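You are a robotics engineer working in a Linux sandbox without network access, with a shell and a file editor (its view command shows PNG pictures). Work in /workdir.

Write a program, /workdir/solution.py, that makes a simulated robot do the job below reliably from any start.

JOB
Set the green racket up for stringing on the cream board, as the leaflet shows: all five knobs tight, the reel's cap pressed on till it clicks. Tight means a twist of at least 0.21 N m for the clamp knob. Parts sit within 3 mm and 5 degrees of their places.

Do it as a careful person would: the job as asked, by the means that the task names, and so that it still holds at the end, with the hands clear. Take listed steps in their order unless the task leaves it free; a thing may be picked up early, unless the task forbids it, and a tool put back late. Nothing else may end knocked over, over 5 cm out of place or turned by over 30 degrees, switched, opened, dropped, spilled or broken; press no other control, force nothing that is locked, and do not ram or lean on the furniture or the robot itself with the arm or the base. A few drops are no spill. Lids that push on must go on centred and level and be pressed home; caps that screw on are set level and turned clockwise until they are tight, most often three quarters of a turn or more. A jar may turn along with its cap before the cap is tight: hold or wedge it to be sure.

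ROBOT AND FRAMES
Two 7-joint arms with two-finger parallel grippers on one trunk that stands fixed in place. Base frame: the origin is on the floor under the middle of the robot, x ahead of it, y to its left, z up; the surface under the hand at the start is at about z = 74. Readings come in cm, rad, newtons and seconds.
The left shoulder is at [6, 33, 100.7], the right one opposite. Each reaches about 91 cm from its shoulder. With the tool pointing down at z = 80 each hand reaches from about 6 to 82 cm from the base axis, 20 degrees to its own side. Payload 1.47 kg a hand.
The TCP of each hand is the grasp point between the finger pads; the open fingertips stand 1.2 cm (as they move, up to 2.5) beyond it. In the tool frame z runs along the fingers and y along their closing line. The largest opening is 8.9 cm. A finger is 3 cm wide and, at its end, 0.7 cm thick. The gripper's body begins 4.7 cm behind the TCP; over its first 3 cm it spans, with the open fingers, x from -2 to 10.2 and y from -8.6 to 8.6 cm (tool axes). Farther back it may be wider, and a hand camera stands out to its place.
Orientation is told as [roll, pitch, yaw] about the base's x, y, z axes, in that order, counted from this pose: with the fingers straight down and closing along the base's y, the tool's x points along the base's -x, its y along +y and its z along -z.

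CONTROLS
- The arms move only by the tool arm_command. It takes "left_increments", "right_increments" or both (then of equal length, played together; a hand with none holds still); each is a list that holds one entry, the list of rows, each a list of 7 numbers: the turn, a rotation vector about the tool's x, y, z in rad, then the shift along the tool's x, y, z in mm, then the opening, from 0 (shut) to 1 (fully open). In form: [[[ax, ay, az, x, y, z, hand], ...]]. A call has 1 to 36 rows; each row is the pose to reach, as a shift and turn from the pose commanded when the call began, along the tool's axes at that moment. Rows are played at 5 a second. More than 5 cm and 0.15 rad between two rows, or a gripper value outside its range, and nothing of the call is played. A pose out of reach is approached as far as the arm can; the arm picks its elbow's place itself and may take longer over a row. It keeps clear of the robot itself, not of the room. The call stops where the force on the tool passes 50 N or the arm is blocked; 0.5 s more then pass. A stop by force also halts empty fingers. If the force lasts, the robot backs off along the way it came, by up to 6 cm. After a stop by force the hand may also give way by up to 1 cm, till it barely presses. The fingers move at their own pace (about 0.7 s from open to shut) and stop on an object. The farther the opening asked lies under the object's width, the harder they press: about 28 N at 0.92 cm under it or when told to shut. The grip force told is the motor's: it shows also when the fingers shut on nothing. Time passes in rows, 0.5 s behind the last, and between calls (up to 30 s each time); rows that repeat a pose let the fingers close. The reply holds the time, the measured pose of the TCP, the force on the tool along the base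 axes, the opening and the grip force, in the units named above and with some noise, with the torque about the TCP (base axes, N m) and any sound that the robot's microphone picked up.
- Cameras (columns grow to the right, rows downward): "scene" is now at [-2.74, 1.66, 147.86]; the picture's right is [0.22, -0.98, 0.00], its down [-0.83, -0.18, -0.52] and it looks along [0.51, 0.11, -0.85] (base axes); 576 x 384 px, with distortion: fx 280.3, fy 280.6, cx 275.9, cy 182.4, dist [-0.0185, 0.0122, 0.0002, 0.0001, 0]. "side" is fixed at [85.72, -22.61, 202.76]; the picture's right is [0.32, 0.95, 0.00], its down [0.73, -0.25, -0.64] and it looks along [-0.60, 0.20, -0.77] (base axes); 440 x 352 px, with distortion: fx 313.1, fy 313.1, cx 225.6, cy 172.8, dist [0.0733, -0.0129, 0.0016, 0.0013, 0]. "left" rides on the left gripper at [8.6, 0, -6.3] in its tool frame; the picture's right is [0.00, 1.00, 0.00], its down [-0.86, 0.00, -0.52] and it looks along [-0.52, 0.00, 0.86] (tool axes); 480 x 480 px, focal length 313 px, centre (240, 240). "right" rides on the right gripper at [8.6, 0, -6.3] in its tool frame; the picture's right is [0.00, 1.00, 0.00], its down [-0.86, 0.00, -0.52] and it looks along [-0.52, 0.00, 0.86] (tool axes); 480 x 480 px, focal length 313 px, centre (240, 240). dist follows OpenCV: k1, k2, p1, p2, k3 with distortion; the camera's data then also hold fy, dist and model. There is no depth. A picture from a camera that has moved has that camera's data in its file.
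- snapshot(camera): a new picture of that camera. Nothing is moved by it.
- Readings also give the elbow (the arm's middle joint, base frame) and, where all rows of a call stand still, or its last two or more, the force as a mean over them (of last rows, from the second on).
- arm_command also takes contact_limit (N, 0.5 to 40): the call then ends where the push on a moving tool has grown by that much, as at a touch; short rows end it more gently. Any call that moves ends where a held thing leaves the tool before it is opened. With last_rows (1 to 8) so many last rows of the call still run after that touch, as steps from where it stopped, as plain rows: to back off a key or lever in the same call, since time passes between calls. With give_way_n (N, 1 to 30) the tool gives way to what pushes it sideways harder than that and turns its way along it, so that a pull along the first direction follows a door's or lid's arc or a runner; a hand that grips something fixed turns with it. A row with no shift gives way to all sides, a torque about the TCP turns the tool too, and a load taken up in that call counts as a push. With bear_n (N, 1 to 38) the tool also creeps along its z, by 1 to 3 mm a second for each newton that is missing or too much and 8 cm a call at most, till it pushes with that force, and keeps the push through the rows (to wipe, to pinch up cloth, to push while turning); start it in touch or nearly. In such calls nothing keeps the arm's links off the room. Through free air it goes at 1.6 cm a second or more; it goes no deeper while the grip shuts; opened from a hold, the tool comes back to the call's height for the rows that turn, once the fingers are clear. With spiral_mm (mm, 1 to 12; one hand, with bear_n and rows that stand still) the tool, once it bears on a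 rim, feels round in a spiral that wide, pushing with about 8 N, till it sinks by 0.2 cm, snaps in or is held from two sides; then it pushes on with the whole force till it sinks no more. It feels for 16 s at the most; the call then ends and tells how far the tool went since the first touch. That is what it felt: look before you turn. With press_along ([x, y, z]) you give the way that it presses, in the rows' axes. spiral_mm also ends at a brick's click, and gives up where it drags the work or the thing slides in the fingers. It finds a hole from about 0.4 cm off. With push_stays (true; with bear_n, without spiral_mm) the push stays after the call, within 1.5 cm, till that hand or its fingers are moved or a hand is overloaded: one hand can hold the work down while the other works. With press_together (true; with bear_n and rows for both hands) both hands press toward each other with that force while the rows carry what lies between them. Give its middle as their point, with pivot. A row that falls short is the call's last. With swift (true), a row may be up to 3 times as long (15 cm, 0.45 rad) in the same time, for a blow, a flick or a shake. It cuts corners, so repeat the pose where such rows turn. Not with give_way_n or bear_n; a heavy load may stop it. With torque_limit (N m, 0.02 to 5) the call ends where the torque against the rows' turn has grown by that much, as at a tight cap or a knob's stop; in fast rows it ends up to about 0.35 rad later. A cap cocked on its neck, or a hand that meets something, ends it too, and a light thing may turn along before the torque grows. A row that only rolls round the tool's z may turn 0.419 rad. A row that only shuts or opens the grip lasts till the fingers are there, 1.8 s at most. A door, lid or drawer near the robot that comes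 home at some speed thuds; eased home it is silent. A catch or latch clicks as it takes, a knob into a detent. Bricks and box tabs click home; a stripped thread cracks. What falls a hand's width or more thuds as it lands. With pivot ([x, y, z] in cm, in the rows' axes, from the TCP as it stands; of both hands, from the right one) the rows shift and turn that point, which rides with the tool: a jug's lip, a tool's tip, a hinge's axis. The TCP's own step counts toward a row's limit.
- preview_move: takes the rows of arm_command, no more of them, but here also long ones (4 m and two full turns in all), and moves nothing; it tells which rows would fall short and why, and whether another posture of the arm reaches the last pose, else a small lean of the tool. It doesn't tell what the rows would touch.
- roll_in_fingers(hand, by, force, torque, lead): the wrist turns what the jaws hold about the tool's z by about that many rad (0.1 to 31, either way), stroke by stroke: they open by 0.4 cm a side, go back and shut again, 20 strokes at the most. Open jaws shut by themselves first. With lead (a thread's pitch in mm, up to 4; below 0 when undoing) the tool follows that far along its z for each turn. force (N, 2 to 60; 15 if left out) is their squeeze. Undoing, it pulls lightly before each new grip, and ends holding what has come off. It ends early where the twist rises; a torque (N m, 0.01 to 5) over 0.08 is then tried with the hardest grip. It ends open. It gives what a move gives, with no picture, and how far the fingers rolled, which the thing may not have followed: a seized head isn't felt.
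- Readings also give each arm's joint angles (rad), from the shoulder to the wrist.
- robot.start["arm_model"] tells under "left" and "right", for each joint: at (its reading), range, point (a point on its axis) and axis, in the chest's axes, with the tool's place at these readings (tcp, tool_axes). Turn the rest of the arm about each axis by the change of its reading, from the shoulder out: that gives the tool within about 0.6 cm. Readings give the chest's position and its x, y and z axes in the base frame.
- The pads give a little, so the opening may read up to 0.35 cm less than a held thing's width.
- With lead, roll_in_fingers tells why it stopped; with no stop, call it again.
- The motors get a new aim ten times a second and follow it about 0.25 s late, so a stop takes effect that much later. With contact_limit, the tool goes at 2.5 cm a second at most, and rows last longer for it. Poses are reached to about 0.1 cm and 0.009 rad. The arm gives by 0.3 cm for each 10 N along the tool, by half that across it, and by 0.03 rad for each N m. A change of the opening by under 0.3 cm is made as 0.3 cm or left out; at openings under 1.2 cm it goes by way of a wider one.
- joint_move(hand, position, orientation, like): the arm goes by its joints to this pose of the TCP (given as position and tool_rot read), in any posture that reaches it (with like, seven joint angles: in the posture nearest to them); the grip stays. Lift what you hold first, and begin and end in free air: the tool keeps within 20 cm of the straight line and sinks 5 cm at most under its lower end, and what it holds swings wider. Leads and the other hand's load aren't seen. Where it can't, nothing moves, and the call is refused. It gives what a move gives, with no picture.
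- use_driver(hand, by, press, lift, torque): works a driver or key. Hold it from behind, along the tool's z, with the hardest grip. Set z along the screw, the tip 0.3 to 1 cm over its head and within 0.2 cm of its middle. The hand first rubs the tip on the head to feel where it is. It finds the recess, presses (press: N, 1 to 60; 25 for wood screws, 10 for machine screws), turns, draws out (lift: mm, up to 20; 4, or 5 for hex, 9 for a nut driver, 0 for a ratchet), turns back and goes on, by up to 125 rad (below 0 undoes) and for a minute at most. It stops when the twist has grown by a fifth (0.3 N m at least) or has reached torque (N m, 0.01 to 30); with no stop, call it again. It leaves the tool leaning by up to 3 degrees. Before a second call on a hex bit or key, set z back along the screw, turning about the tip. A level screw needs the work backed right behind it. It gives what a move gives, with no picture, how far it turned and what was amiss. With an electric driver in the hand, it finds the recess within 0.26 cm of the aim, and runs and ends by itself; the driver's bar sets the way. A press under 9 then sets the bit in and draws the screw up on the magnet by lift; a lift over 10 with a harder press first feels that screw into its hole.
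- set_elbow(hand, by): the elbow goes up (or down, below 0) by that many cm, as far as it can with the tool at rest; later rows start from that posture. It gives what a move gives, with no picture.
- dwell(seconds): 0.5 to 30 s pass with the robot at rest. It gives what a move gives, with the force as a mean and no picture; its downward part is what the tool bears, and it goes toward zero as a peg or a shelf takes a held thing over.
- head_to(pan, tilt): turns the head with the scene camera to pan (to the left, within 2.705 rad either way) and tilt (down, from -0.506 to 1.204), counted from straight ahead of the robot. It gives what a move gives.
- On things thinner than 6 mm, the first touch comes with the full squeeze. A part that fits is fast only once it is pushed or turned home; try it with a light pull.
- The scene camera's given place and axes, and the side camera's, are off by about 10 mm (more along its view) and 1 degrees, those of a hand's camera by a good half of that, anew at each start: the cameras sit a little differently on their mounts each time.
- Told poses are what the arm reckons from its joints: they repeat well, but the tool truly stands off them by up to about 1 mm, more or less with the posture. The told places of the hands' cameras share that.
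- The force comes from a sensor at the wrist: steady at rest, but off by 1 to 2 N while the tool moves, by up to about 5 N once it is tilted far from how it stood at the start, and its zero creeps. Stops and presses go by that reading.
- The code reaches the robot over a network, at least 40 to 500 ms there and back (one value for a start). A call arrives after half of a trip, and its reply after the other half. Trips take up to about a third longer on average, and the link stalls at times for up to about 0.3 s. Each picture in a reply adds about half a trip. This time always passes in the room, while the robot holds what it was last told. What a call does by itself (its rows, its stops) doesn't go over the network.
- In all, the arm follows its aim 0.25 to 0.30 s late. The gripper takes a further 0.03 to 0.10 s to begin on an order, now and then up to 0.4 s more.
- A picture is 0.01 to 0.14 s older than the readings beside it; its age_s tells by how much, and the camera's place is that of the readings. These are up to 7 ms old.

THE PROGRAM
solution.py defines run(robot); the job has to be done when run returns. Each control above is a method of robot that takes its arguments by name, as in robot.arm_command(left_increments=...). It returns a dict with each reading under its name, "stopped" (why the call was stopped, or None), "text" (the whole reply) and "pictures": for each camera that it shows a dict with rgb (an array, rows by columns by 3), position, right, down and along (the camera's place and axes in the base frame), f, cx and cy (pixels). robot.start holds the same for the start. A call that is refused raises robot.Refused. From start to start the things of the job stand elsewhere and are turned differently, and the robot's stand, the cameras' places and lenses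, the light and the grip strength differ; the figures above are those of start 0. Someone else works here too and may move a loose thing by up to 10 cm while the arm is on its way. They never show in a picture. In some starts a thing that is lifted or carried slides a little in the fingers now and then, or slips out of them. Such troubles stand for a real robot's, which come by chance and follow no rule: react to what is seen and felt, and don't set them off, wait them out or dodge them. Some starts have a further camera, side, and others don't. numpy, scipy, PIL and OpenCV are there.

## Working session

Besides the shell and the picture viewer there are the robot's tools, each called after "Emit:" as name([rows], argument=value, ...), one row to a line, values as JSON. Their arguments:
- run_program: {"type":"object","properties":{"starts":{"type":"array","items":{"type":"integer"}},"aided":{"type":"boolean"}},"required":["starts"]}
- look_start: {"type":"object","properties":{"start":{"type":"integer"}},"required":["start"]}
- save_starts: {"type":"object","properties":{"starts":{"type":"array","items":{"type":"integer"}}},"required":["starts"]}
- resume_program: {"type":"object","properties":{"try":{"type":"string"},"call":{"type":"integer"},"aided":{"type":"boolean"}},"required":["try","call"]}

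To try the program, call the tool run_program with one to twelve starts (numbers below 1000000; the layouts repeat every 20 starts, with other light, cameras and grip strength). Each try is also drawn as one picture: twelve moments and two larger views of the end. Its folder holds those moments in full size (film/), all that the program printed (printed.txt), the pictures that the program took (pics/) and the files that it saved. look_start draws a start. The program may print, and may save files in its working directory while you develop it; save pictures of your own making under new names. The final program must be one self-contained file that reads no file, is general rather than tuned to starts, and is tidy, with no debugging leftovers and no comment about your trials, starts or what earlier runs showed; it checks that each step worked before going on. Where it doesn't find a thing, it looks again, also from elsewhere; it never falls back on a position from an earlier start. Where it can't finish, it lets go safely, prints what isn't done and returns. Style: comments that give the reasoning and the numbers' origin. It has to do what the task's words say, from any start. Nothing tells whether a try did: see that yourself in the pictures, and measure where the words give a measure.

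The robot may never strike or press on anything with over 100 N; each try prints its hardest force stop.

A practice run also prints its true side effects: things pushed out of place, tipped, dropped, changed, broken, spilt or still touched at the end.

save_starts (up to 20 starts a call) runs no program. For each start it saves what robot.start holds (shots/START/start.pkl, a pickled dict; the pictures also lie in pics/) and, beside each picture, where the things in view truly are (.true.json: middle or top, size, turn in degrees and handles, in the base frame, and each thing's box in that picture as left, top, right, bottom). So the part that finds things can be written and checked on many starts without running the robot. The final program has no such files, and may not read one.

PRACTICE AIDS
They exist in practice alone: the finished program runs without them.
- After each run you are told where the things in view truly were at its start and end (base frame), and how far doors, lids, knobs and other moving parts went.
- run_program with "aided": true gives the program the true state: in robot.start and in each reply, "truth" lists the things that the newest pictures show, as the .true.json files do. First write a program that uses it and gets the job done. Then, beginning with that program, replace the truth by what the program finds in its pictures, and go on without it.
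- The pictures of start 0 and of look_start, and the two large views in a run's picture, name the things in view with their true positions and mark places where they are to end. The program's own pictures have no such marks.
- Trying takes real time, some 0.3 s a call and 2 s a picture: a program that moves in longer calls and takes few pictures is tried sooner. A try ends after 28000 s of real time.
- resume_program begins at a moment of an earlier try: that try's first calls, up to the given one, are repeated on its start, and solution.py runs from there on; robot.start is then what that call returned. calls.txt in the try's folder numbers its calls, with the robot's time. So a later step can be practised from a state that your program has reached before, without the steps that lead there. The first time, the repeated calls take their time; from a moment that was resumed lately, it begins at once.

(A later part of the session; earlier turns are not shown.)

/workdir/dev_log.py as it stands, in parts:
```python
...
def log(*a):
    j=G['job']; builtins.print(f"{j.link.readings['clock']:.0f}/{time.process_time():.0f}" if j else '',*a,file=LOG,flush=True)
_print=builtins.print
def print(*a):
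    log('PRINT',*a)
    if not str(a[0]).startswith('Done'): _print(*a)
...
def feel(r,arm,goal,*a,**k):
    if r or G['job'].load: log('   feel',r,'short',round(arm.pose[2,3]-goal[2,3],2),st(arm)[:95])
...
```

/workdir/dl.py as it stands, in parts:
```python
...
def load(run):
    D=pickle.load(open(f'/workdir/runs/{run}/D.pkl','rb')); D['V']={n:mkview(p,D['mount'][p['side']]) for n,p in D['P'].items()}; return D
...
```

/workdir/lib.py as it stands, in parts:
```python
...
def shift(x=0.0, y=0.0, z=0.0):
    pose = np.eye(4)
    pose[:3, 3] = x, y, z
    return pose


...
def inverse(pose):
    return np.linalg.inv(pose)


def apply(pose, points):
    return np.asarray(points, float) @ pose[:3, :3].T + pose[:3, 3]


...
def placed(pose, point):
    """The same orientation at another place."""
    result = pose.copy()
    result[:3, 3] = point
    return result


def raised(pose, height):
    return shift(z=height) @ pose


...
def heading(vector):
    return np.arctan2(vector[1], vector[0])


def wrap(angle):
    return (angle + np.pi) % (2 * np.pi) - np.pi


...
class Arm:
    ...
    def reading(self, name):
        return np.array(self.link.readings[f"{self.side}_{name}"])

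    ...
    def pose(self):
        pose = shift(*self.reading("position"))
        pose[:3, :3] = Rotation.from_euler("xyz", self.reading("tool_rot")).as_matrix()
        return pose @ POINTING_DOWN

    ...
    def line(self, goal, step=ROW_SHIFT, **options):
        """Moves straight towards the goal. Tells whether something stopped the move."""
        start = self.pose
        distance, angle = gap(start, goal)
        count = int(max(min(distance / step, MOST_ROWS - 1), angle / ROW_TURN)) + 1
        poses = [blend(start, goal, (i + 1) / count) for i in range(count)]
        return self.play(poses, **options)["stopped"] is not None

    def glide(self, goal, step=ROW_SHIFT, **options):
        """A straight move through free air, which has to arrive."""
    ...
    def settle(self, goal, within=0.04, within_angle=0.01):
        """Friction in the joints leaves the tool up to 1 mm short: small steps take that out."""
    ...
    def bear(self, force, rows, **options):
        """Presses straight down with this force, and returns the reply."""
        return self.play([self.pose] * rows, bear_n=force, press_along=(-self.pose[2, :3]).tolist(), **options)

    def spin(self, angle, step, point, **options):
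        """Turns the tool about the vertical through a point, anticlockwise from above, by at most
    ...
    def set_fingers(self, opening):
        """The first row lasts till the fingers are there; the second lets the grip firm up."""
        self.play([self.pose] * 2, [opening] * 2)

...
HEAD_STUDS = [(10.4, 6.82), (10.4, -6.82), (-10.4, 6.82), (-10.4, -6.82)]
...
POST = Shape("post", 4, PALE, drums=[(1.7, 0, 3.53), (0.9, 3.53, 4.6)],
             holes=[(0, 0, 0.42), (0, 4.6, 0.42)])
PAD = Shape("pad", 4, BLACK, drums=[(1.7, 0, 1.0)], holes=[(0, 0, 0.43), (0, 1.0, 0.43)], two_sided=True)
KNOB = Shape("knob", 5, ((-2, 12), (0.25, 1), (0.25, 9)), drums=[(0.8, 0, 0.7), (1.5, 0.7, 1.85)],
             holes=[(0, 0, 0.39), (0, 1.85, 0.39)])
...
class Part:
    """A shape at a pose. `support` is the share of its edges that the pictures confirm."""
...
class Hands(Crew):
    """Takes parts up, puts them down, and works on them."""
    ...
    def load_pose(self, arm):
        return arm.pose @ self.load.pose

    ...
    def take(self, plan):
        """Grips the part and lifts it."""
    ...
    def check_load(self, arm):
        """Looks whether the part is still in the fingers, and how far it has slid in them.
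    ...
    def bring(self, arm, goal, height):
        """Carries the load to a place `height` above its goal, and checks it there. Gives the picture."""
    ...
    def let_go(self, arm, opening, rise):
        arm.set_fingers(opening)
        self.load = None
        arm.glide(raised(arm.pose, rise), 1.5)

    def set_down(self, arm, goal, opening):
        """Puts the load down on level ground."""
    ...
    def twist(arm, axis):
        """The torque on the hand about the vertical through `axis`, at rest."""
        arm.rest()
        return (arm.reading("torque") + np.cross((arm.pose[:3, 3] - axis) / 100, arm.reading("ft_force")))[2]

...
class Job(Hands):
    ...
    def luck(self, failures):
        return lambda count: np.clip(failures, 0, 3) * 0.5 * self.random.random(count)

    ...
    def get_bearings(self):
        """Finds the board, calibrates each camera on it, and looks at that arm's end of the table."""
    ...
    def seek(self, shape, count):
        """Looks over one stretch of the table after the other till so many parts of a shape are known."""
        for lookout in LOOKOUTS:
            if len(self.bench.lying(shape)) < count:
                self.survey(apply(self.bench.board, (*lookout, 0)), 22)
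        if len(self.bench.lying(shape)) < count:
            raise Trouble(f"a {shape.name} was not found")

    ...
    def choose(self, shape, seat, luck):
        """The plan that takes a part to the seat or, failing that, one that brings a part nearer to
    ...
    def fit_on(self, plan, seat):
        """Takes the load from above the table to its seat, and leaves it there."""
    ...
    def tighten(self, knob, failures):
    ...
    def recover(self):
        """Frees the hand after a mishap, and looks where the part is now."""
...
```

```bash
cd /workdir; cat build.py ed.py; sed -n 1,40p dev_phys.py | cut -c1-220; cat mock.py | cut -c1-200 | head -70; head -5 runs/017_start8/calls.txt | cut -c1-200
```

```text
import glob,sys
# build.py [dev files...]: concatenates src/ (and development add-ons) into solution.py
s=''.join(open(f).read() for f in sorted(glob.glob('src/*.py')))
open('lib.py','w').write(s)
for f in sys.argv[1:]: s+='\n\n'+open(f).read()
open('solution.py','w').write(s); compile(s,'solution.py','exec')
def sub(f,a,b,n=1):
    import glob; f=glob.glob('/workdir/src/'+f+'*')[0]
    s=open(f).read(); assert s.count(a)>=1,(f,a); open(f,'w').write(s.replace(a,b,n))
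def between(f,a,b,new):
    import glob; f=glob.glob('/workdir/src/'+f+'*')[0]
    s=open(f).read(); i=s.index(a); j=s.index(b,i) if b else len(s); open(f,'w').write(s[:i]+new+s[j:])
def say(d,a,tag):
    r=d.link.readings; log(tag,r['clock'],a.pose[:3,3].round(2),'F',a.reading('ft_force'),'T',a.reading('torque'),'w',a.width,a.reading('grip_force'),(r['stopped'] or '')[:70],{k:v for k,v in r.items() if not any(s in k 
def tool_at(xy,z,yaw,pitch,w):
    T=shift(xy[0],xy[1],z)@turn(z=yaw)@turn(y=pitch)@POINTING_DOWN; return T@shift(z=-tip_reach(w))
def pick(d,a,xy,base,h,w,yaw,pitch=0):
    T=tool_at(xy,base+h,yaw,pitch,w); a.set_fingers(w+1.6); d.travel(a,raised(T,1.2)); a.settle(raised(T,1.0)); a.line(T,.5,contact_limit=6); a.settle(T); a.set_fingers(0)
    return inverse(a.pose)@shift(xy[0],xy[1],base)@turn(z=yaw)
def put(d,a,stud,seat,held,yaw,tag,top=None):
    P=placed(turn(z=yaw),apply(d.board,(*stud,0))); top=STUD_TOPS[stud]; T=lambda z:raised(P,z)@inverse(held)
    d.travel(a,T(top+4)); d.snap(a,tag+'_hover'); a.settle(T(top+.4)); a.line(T(seat-.4),.25,contact_limit=6)
    z=lambda:(a.pose@held)[2,3]-d.board[2,3]
    say(d,a,f'{tag} bottom {z():.2f} seat {seat}'); return z,T
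def let(d,a,w): a.set_fingers(w+1.2); a.glide(raised(a.pose,7))
def strokes(d,a,held,T,z,lean):
    # held: part in tool; turn clockwise seen from above
    axis=(a.pose@held)[:3,3].copy(); total=0
    def pose(yaw,zz): return placed(turn(z=yaw),(axis[0],axis[1],d.board[2,3]+zz))@inverse(held)
    def play(yaws,zs,ops,**kw):
        back=inverse(a.pose); y0=heading((a.pose@held)[:3,0]); rows=[]
        ax=back[:3,:3]@UP
        for y,zz,o in zip(yaws,zs,ops):
            Q=back@pose(y,zz); v=rotation_vector(Q); want=ax*(y-yaws[0]+wrap(yaws[0]-y0))
            n=np.linalg.norm(v)
            if np.linalg.norm(want)>2.5: v=min((v/n*(n+2*np.pi*k) for k in(-1,0,1)),key=lambda u:np.linalg.norm(u-want))
            rows.append([*map(float,v),*map(float,10*Q[:3,3]),o/8.9])
        a.opening=ops[-1]; return d.link.call('arm_command',**{a.side+'_increments':[rows]},**kw)
    y0=heading((a.pose@held)[:3,0]); sweep=2.4 if lean else 2.8; zz=z(); st=.13 if lean else .2
    for i in range(30):
        n=int(sweep/st)+1; ys=y0-np.linspace(0,sweep,n+1)[1:]
        r=play(ys,zz-(y0-ys)*.125/6.283,[0]*n,torque_limit=.25,**({'bear_n':4} if i==0 else {}))
        got=(y0-heading((a.pose@held)[:3,0]))%6.283; total+=got; say(d,a,f'stroke {i} {total:.1f} z {z():.2f}')
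        if i==0:
            zz=z(); a.line(raised(a.pose,.5),.1,contact_limit=4); say(d,a,f'pull z {z():.2f}'); a.settle(pose(y0-got,zz)); say(d,a,f'back z {z():.2f}')
        else: zz-=got*.125/6.283
        if r['stopped'] and i>3:
            a.rest(); say(d,a,'rest')
            y=y0-got
            for k in range(14):
                y-=.12; play([y],[zz],[0]); say(d,a,f'more {k}')
            break
# kinematic mock: runs the whole job's planning on a saved bench
import lib,sys,pickle,time,types
from lib import *
np.set_printoptions(precision=1,suppress=True,linewidth=170)
class Refused(Exception): pass
def caller():
    f=sys._getframe(1)
    while not f.f_code.co_qualname.startswith(('Hands','Job','Crew')): f=f.f_back
    return f.f_code.co_name
class Robot:
    Refused=Refused
    def __init__(s,n):
        s.start=pickle.load(open(f'shots/{n}/start.pkl','rb')); s.r={k:v for k,v in s.start.items() if k not in('pictures',)}; s.r['stopped']=None; s.t=0; s.turned=0
    def put(s,arm,T,q=None,strict=False):
        if q is None:
            q=arm.posture(T,-0.5)
            if q is None: s.notes.append(f'unreachable row {T[:3,3]} {caller()}'); q=arm.joints
        h=arm.side; s.r=dict(s.r); s.r[h+'_position']=T[:3,3]; s.r[h+'_tool_rot']=Rotation.from_matrix((T@POINTING_DOWN)[:3,:3]).as_euler('xyz'); s.r[h+'_joint angles']=q
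    def arm_command(s,left_increments=None,right_increments=None,pivot=(0,0,0),**k):
        arm=s.job.arms[left_increments is None]; rows=(left_increments or right_increments)[0]; T0=arm.pose; j=s.job
        assert 1<=len(rows)<=36,len(rows)
        Ts=[T0]+[T0@shift(*pivot)@shift(*np.array(r[3:6])/10)@turn(*r[:3])@shift(*-np.array(pivot)) for r in rows]
        for a,b in zip(Ts,Ts[1:]):
            d,an=gap(a,b); roll=np.allclose(rotation_vector(inverse(a)@b)[:2],0,atol=1e-6) and d<1e-6
            assert d<=5 and an<=(0.419 if roll else 0.15),(d,an)
        s.t+=len(rows)*.2+1; stopped=None; T=Ts[-1]; who=caller()
        if 'contact_limit' in k:
            s.t+=gap(T0,T)[0]/2.5
            back={'slide_on':.5,'set_down':.6,'press_home':.6}.get(who)
            if back: T=raised(T,back); stopped='touch'
            if who=='start_thread': T=T0; stopped='touch'; s.turned=0
        if 'torque_limit' in k:
            s.turned+=abs(np.linalg.norm(rows[-1][:3]))
            if s.turned>34: stopped='torque'; s.tw=0
        for Ti in Ts[3:-1:3]: s.put(arm,Ti)
        s.put(arm,T); o=rows[-1][6]*8.9
        s.r[arm.side+'_grip_width']=o if o>0 or not j.plan else j.plan.width
        s.r['stopped']=stopped; s.r['heard']='snap' if k.get('bear_n',0)>15 else None
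        return s.r
    def joint_move(s,hand,position,orientation,like):
        arm=s.job.arms[hand=='right']; T=shift(*position); T[:3,:3]=Rotation.from_euler('xyz',orientation).as_matrix()
        s.t+=1+abs(np.array(like)-arm.joints).max()*1.2; s.put(arm,T@POINTING_DOWN,np.array(like)); s.r['stopped']=None; return s.r
    def dwell(s,seconds): s.t+=seconds+.3; return s.r
lib.print=lambda *a:None
Arm.picture=lambda a:None
lib.refine=lambda sh,p,*a,**k:Part(sh,p); lib.polish=lambda p,v:p; lib.is_believable=lambda *a:False
Hands.check_load=lambda *a:None
def mis(self,seat):
    v=self.look_around(self.nearest_first(self.bench.board[:3,3])[0],apply(self.bench.board@seat,(0,5,0)),32,CLOSE_VIEWS); assert len(v)>1; return 0
Job.racket_misfit=mis
Crew.survey=lambda *a:[]
def tw(arm,axis): r=arm.link.robot; r.tw+=.08; return r.tw
Hands.twist=staticmethod(tw)
SH={s.name:s for s in SHAPES}
def setup(n,path=None):
    r=Robot(n%20); r.notes=[]; j=r.job=Job(r); D=pickle.load(open(path or f'benches/{n}.pkl','rb')); b=j.bench
    b.board,b.rest,b.racket=D['board'],D['rest'],Part(RACKET,D['racket']); b.loose=[Part(SH[a],p) for a,p,m in D['loose']]
    b.trays,b.cloths,b.bare=[np.unpackbits(m)[:b.trays.size].reshape(b.trays.shape)>0 for m in D['maps']]
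    for a,(B,M) in zip(j.arms,D['arms']): a.board,a.mount=B,M
    j.get_bearings=lambda:None
    return r,j
_take,_screw,_det=Hands.take,Hands.screw_down,Crew.detour
def note(s,p,tag=''):
    T=p.part.pose@p.grip; U=p.goal@p.grip; direct=any(np.hypot(*(p.goal-s.bench.board@seat)[:2,3])<.3 for _,seat in s.to_do)
    s.link.robot.notes.append(f"{tag or p.part.shape.name[:2]}{'' if direct else '>'}{p.arm.side[0].upper()}{p.cost:.1f}"+(f'/{p.sweep:.1f}' if tag else '' if tilt(p.goal)<.01 else f't{tilt(p.goal):.1
Hands.take=lambda s,p:(note(s,p),_take(s,p))[1]
Hands.screw_down=lambda s,p,f:(note(s,p,'S'),_screw(s,p,f))[1]
def det(s,*a):
    r=_det(s,*a)
    if r: s.link.robot.notes.append('~')
1 3.0 s joint_move
2 6.8 s joint_move
3 7.9 s dwell
4 8.0 s snapshot
5 13.2 s joint_move
```

```bash
cd /workdir; ls shots/8 shots/8/pics | head -20; python3 -c "
import json,glob
d=json.load(open(sorted(glob.glob('shots/8/pics/*side.true.json')+glob.glob('shots/8/pics/*scene.true.json'))[0]))
print(type(d)); 
for t in (d if isinstance(d,list) else d.get('things',d)): 
    s=str(t)
    if 'knob' in s or 'board' in s or 'cap' in s or 'pad' in s: print(s[:420])
" | head -12; tail -30 runs/017_start8/printed.txt | cut -c1-600
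```

```text
shots/8:
pics
start.pkl

shots/8/pics:
000_left.json
000_left.png
000_left.true.json
000_right.json
000_right.png
000_right.true.json
000_scene.json
000_scene.png
000_scene.true.json
000_side.json
000_side.png
000_side.true.json
<class 'dict'>
{'name': 'stringing board', 'centre': [46.5, 28.0, 78.3], 'size': [51.0, 27.0, 8.6], 'yaw': -90.0, 'tilt': 0, 'foot_top_z': [74.0, 82.6], 'box': [155, 126, 303, 222]}
{'name': 'clamp pad', 'centre': [36.8, -29.9, 74.5], 'size': [3.4, 3.4, 1.0], 'yaw': 12.0, 'tilt': 0, 'foot_top_z': [74.0, 75.0], 'box': [401, 224, 414, 236]}
{'name': 'clamp pad', 'centre': [34.1, -4.9, 75.3], 'size': [3.4, 3.4, 1.0], 'yaw': 92.0, 'tilt': 0, 'foot_top_z': [74.8, 75.8], 'box': [312, 216, 324, 228]}
{'name': 'clamp pad', 'centre': [59.7, -29.2, 74.5], 'size': [3.4, 3.4, 1.0], 'yaw': -107.0, 'tilt': 0, 'foot_top_z': [74.0, 75.0], 'box': [394, 161, 406, 171]}
{'name': 'clamp pad', 'centre': [36.7, -21.5, 75.3], 'size': [3.4, 3.4, 1.0], 'yaw': -90.0, 'tilt': 0, 'foot_top_z': [74.8, 75.8], 'box': [371, 218, 385, 230]}
{'name': 'clamp knob', 'centre': [43.0, -2.1, 75.7], 'size': [3.2, 3.2, 1.9], 'yaw': -153.0, 'tilt': 0, 'foot_top_z': [74.8, 76.7], 'box': [307, 188, 318, 199]}
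{'name': 'clamp knob', 'centre': [42.5, -9.9, 75.7], 'size': [3.2, 3.2, 1.9], 'yaw': 90.0, 'tilt': 0, 'foot_top_z': [74.8, 76.7], 'box': [333, 193, 344, 204]}
Trying again, since a pad did not go over its stud.
The racket is set up for stringing.
clock 1863.6
```

```bash
cd /workdir; cat > dev_ins.py <<'EOF'
def truth(j,name,near=None):
    r=j.link.robot.snapshot(camera='scene'); T=[t for t in r.get('truth',[]) if name in t['name']]
    if near is not None: T=sorted(T,key=lambda t:np.linalg.norm(np.array(t['centre'][:2])-near[:2]))
    return T and (T[0]['centre'],T[0]['yaw'],T[0]['tilt'])
Arm.feel=Arm.feel
def trials(j,shape,seat,n,rng):
    j.seek(shape,1)
    for f in range(5):
        try:
            j.plan,direct=j.choose(shape,seat,j.luck(f)); j.take(j.plan)
            if direct: break
            j.set_down(j.plan.arm,j.plan.goal,j.plan.opening)
        except Trouble as t: log('T',t); j.recover()
    plan=j.plan; arm=plan.arm; seat=placed(inverse(j.bench.board)@plan.goal,seat[:3,3]); tip=6.5-seat[2,3]
    tool=lambda h,o=(0,0):arm.board@shift(*o,0)@raised(seat,h)@inverse(j.load.pose)
    where=lambda:apply(inverse(arm.board),j.load_pose(arm)[:3,3])-seat[:3,3]
    def note(tag,t0=[0]):
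        c=j.link.readings['clock']; log(f'X {shape.name} {tag:8s}',where(),'F',arm.reading('ft_force'),'w',arm.width,f'{c-t0[0]:.0f}s',(j.link.readings['stopped'] or '')[30:70]); t0[0]=c
    j.bring(arm,arm.board@seat,tip+1.8)
    S=[('plain',lambda:arm.bear(10.,5)),('give',lambda:arm.bear(8.,10,give_way_n=1.5)),
       ('twist',lambda:arm.spin(-.35,.1,j.load_pose(arm)[:3,3],bear_n=6.)),('spiral1',lambda:arm.bear(8.,3,spiral_mm=1.5))]
    k=0
    for i in range(n):
        r=(0,.08,.14,.2,.27,.35)[i%6]; a=rng.uniform(0,6.28); o=r*np.cos(a),r*np.sin(a)
        arm.settle(tool(tip+.45,o)); log(f'X --- offset {r} {np.round(o,2)}'); note('start')
        if shape is KNOB:
            arm.feel(tool(tip-.9,o),.25); note('feel')
            if i%2: arm.bear(6.,8,give_way_n=1.5); note('give')
            arm.spin(-2.,.13,j.load_pose(arm)[:3,3],bear_n=4.); note('spin')
            down=arm.pose; st_=arm.feel(raised(down,.7),.1,4.); note('pull%d'%st_)
            if st_:
                if i==n-1: break
                arm.line(down); arm.spin(2.0,.13,j.load_pose(arm)[:3,3]); note('undo')
                for _ in range(4):
                    if not arm.feel(raised(arm.pose,.7),.1,3.): break
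                    arm.spin(.5,.13,j.load_pose(arm)[:3,3]); note('undo+')
                else: log('X stuck'); break
        else:
            arm.feel(tool(-.5,o),.25); note('feel')
            if where()[2]>.3:
                k+=1
                for name,f in (S[k%4:]+S[:k%4]):
                    f(); note(name)
                    if where()[2]<.3: break
                else: arm.bear(8.,3,spiral_mm=4.); note('spiral4')
        if arm.feel(raised(arm.pose,tip+1.8-where()[2]),.4,8.): note('STUCK'); arm.line(raised(arm.pose,tip+1.8-where()[2]),1.)
        arm.glide(tool(tip+1.8)); j.check_load(arm)
        if i%3==2: log('X board',truth(j,'stringing board'))
    else:
        return j.fit_on(plan,seat)
    left=j.load_pose(arm); j.let_go(arm,plan.opening,3.); return Part(shape,placed(seat,(*apply(inverse(arm.board),left[:3,3])[:2],seat[2,3])))
def nip(self,arm,axis):
    idle=np.mean([self.twist(arm,axis) for _ in range(3)]); y0=heading(arm.pose[:3,1]); log('X open',truth(self,'clamp knob',axis)); arm.set_fingers(0.)
    for step in range(34):
        arm.spin(-.035,.1,axis); mv=arm.reading('torque')[2]-idle
        log('X nip',step,round(np.degrees(wrap(heading(arm.pose[:3,1])-y0)),1),round(mv,2),[round(float(self.twist(arm,axis)-idle),2) for _ in range(2)],arm.width,arm.reading('ft_force'),truth(self,'clamp knob',axis))
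    return True
Hands.nip_up=nip
def run(robot):
    j=Job(robot); rng=np.random.default_rng(1)
    try:
        j.get_bearings(); log('X board',truth(j,'stringing board'))
        for shape,h,n in((POST,0,18),(PAD,4.6,18),(KNOB,5.6,11)):
            part=trials(j,shape,shift(*HEAD_STUDS[3],h),n,rng); j.bench.mounted.append(part)
        j.tighten(part,0)
    except Exception: log(traceback.format_exc()); _print(traceback.format_exc()[-600:])
EOF
python3 build.py dev_log.py dev_ins.py
```

```text
(no output)
```

Emit:
run_program(starts=[8,10], aided=true)

```text
start 8: the program ran to its end; ended at 1261 s after 546 calls; force stops 0; side effects: cradle pad1 is still touched; picture: runs/018_start8/film.png
truly, at the start (base frame, cm): stringing board middle [46.5, 28.0, 78.3], turned -90.0 degrees; part-strung racket middle [66.0, 7.9, 77.1], turned -90.0 degrees; frame post middle [48.3, -4.1, 77.1], turned -90.0 degrees; clamp pad middle [36.8, -29.9, 74.5], turned 12.0 degrees; frame post middle [50.6, -10.1, 77.1], turned -134.0 degrees; clamp pad middle [34.1, -4.9, 75.3], turned 92.0 degrees; frame post middle [48.3, -15.7, 77.1], turned -90.0 degrees; clamp pad middle [59.7, -29.2, 74.5], turned -107.0 degrees; frame post middle [48.3, -21.5, 77.1], turned -90.0 degrees; clamp pad middle [36.7, -21.5, 75.3], turned -90.0 degrees; shaft saddle middle [62.5, 77.5, 77.0], turned 48.0 degrees; shaft bar middle [61.8, 67.8, 75.4], turned -88.0 degrees; string reel middle [42.5, 61.5, 75.5], turned -113.0 degrees; brake ring middle [63.0, 46.3, 74.4], turned -72.0 degrees; clamp knob middle [43.0, -2.1, 75.7], turned -153.0 degrees; clamp knob middle [42.5, -9.9, 75.7], turned 90.0 degrees
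truly, at the end (base frame, cm): stringing board middle [46.4, 28.0, 78.3], turned -90.0 degrees; part-strung racket middle [66.0, 7.9, 77.1], turned -90.0 degrees; frame post middle [36.0, 9.9, 78.4], turned 145.0 degrees; clamp pad middle [36.8, -29.9, 74.5], turned 12.0 degrees; frame post middle [50.6, -10.1, 77.1], turned -134.0 degrees; clamp pad middle [36.1, 10.1, 88.4], turned -23.0 degrees; frame post middle [48.3, -15.7, 77.1], turned -90.0 degrees; clamp pad middle [59.7, -29.2, 74.5], turned -107.0 degrees; frame post middle [48.3, -21.5, 77.1], turned -90.0 degrees; clamp pad middle [36.7, -21.5, 75.3], turned -90.0 degrees; shaft saddle middle [62.5, 77.5, 77.0], turned 48.0 degrees; shaft bar middle [61.8, 67.8, 75.4], turned -88.0 degrees; string reel middle [42.5, 61.5, 75.5], turned -113.0 degrees; brake ring middle [63.0, 46.3, 74.4], turned -72.0 degrees; clamp knob middle [43.0, -2.1, 75.7], turned -153.0 degrees; clamp knob middle [42.5, -9.9, 75.7], turned 90.0 degrees
 0.3)
    ~~~~~~~~~~~~~^^^^^^^^^^^^^^^^^^^^^^^^^^^^^^^^^^^^^^^^^^^^^^^
  File "solution.py", line 1583, in slide_on
    view = self.bring(arm, arm.board @ seat, tip + 1.8)
  File "solution.py", line 1551, in bring
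    self.travel(arm, raised(goal, height) @ inverse(before))
    ~~~~~~~~~~~^^^^^^^^^^^^^^^^^^^^^^^^^^^^^^^^^^^^^^^^^^^^^
  File "solution.py", line 1354, in travel
    self.cross(arm, goal)
    ~~~~~~~~~~^^^^^^^^^^^
  File "solution.py", line 1362, in cross
    raise Trouble(f"a place is out of the {arm.side} arm's reach")
<run_path>.Trouble: a place is out of the right arm's reach

start 10: the program ran to its end; ended at 1293 s after 560 calls; force stops 0; side effects: cradle pad3 is still touched; picture: runs/018_start10/film.png
truly, at the start (base frame, cm): stringing board middle [37.2, 13.0, 78.3], turned -88.0 degrees; part-strung racket middle [55.6, -5.7, 77.1], turned -90.0 degrees; frame post middle [38.9, -18.8, 77.1], turned -91.0 degrees; clamp pad middle [27.3, -18.6, 75.3], turned -91.0 degrees; frame post middle [38.7, -24.6, 77.1], turned -91.0 degrees; clamp pad middle [27.1, -24.4, 75.3], turned -91.0 degrees; frame post middle [38.6, -30.4, 77.1], turned -91.0 degrees; clamp pad middle [27.0, -30.2, 75.3], turned -91.0 degrees; frame post middle [35.4, -46.4, 76.3], turned 94.0 degrees; clamp pad middle [26.9, -36.0, 75.3], turned -91.0 degrees; shaft saddle middle [46.3, 60.6, 77.0], turned -159.0 degrees; shaft bar middle [52.5, 53.0, 75.4], turned -90.0 degrees; string reel middle [42.8, 45.2, 76.3], turned -3.0 degrees; brake ring middle [30.0, 58.4, 74.4], turned -16.0 degrees; clamp knob middle [32.0, -16.7, 75.7], turned 178.0 degrees; clamp knob middle [32.9, -24.5, 75.7], turned 89.0 degrees
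truly, at the end (base frame, cm): stringing board middle [37.0, 12.9, 78.3], turned -88.0 degrees; part-strung racket middle [55.6, -5.7, 77.1], turned -90.0 degrees; frame post middle [38.9, -18.8, 77.1], turned -91.0 degrees; clamp pad middle [27.3, -18.6, 75.3], turned -91.0 degrees; frame post middle [38.7, -24.6, 77.1], turned -91.0 degrees; clamp pad middle [27.1, -24.4, 75.3], turned -91.0 degrees; frame post middle [27.3, -5.6, 78.4], turned -156.0 degrees; clamp pad middle [27.0, -30.2, 75.3], turned -91.0 degrees; frame post middle [35.4, -46.4, 76.3], turned 94.0 degrees; clamp pad middle [27.3, -5.6, 85.3], turned 160.0 degrees; shaft saddle middle [46.3, 60.6, 77.0], turned -159.0 degrees; shaft bar middle [52.5, 53.0, 75.4], turned -90.0 degrees; string reel middle [42.8, 45.2, 76.3], turned -3.0 degrees; brake ring middle [30.0, 58.4, 74.4], turned -16.0 degrees; clamp knob middle [32.0, -16.7, 75.7], turned 178.0 degrees; clamp knob middle [32.9, -24.5, 75.7], turned 89.0 degrees
ack (most recent call last):
  File "solution.py", line 2168, in run
    part=trials(j,shape,shift(*HEAD_STUDS[3],h),n,rng); j.bench.mounted.append(part)
  File "solution.py", line 2154, in trials
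    return j.fit_on(plan,seat)
           ~~~~~~~~^^^^^^^^^^^
  File "solution.py", line 1851, in fit_on
    self.slide_on(arm, seat, tip, 0.45 if shape is CAP else 0.3)
    ~~~~~~~~~~~~~^^^^^^^^^^^^^^^^^^^^^^^^^^^^^^^^^^^^^^^^^^^^^^^
  File "solution.py", line 1599, in slide_on
    raise Trouble(f"a {self.load.shape.name} did not go over its stud")
<run_path>.Trouble: a pad did not go over its stud
```

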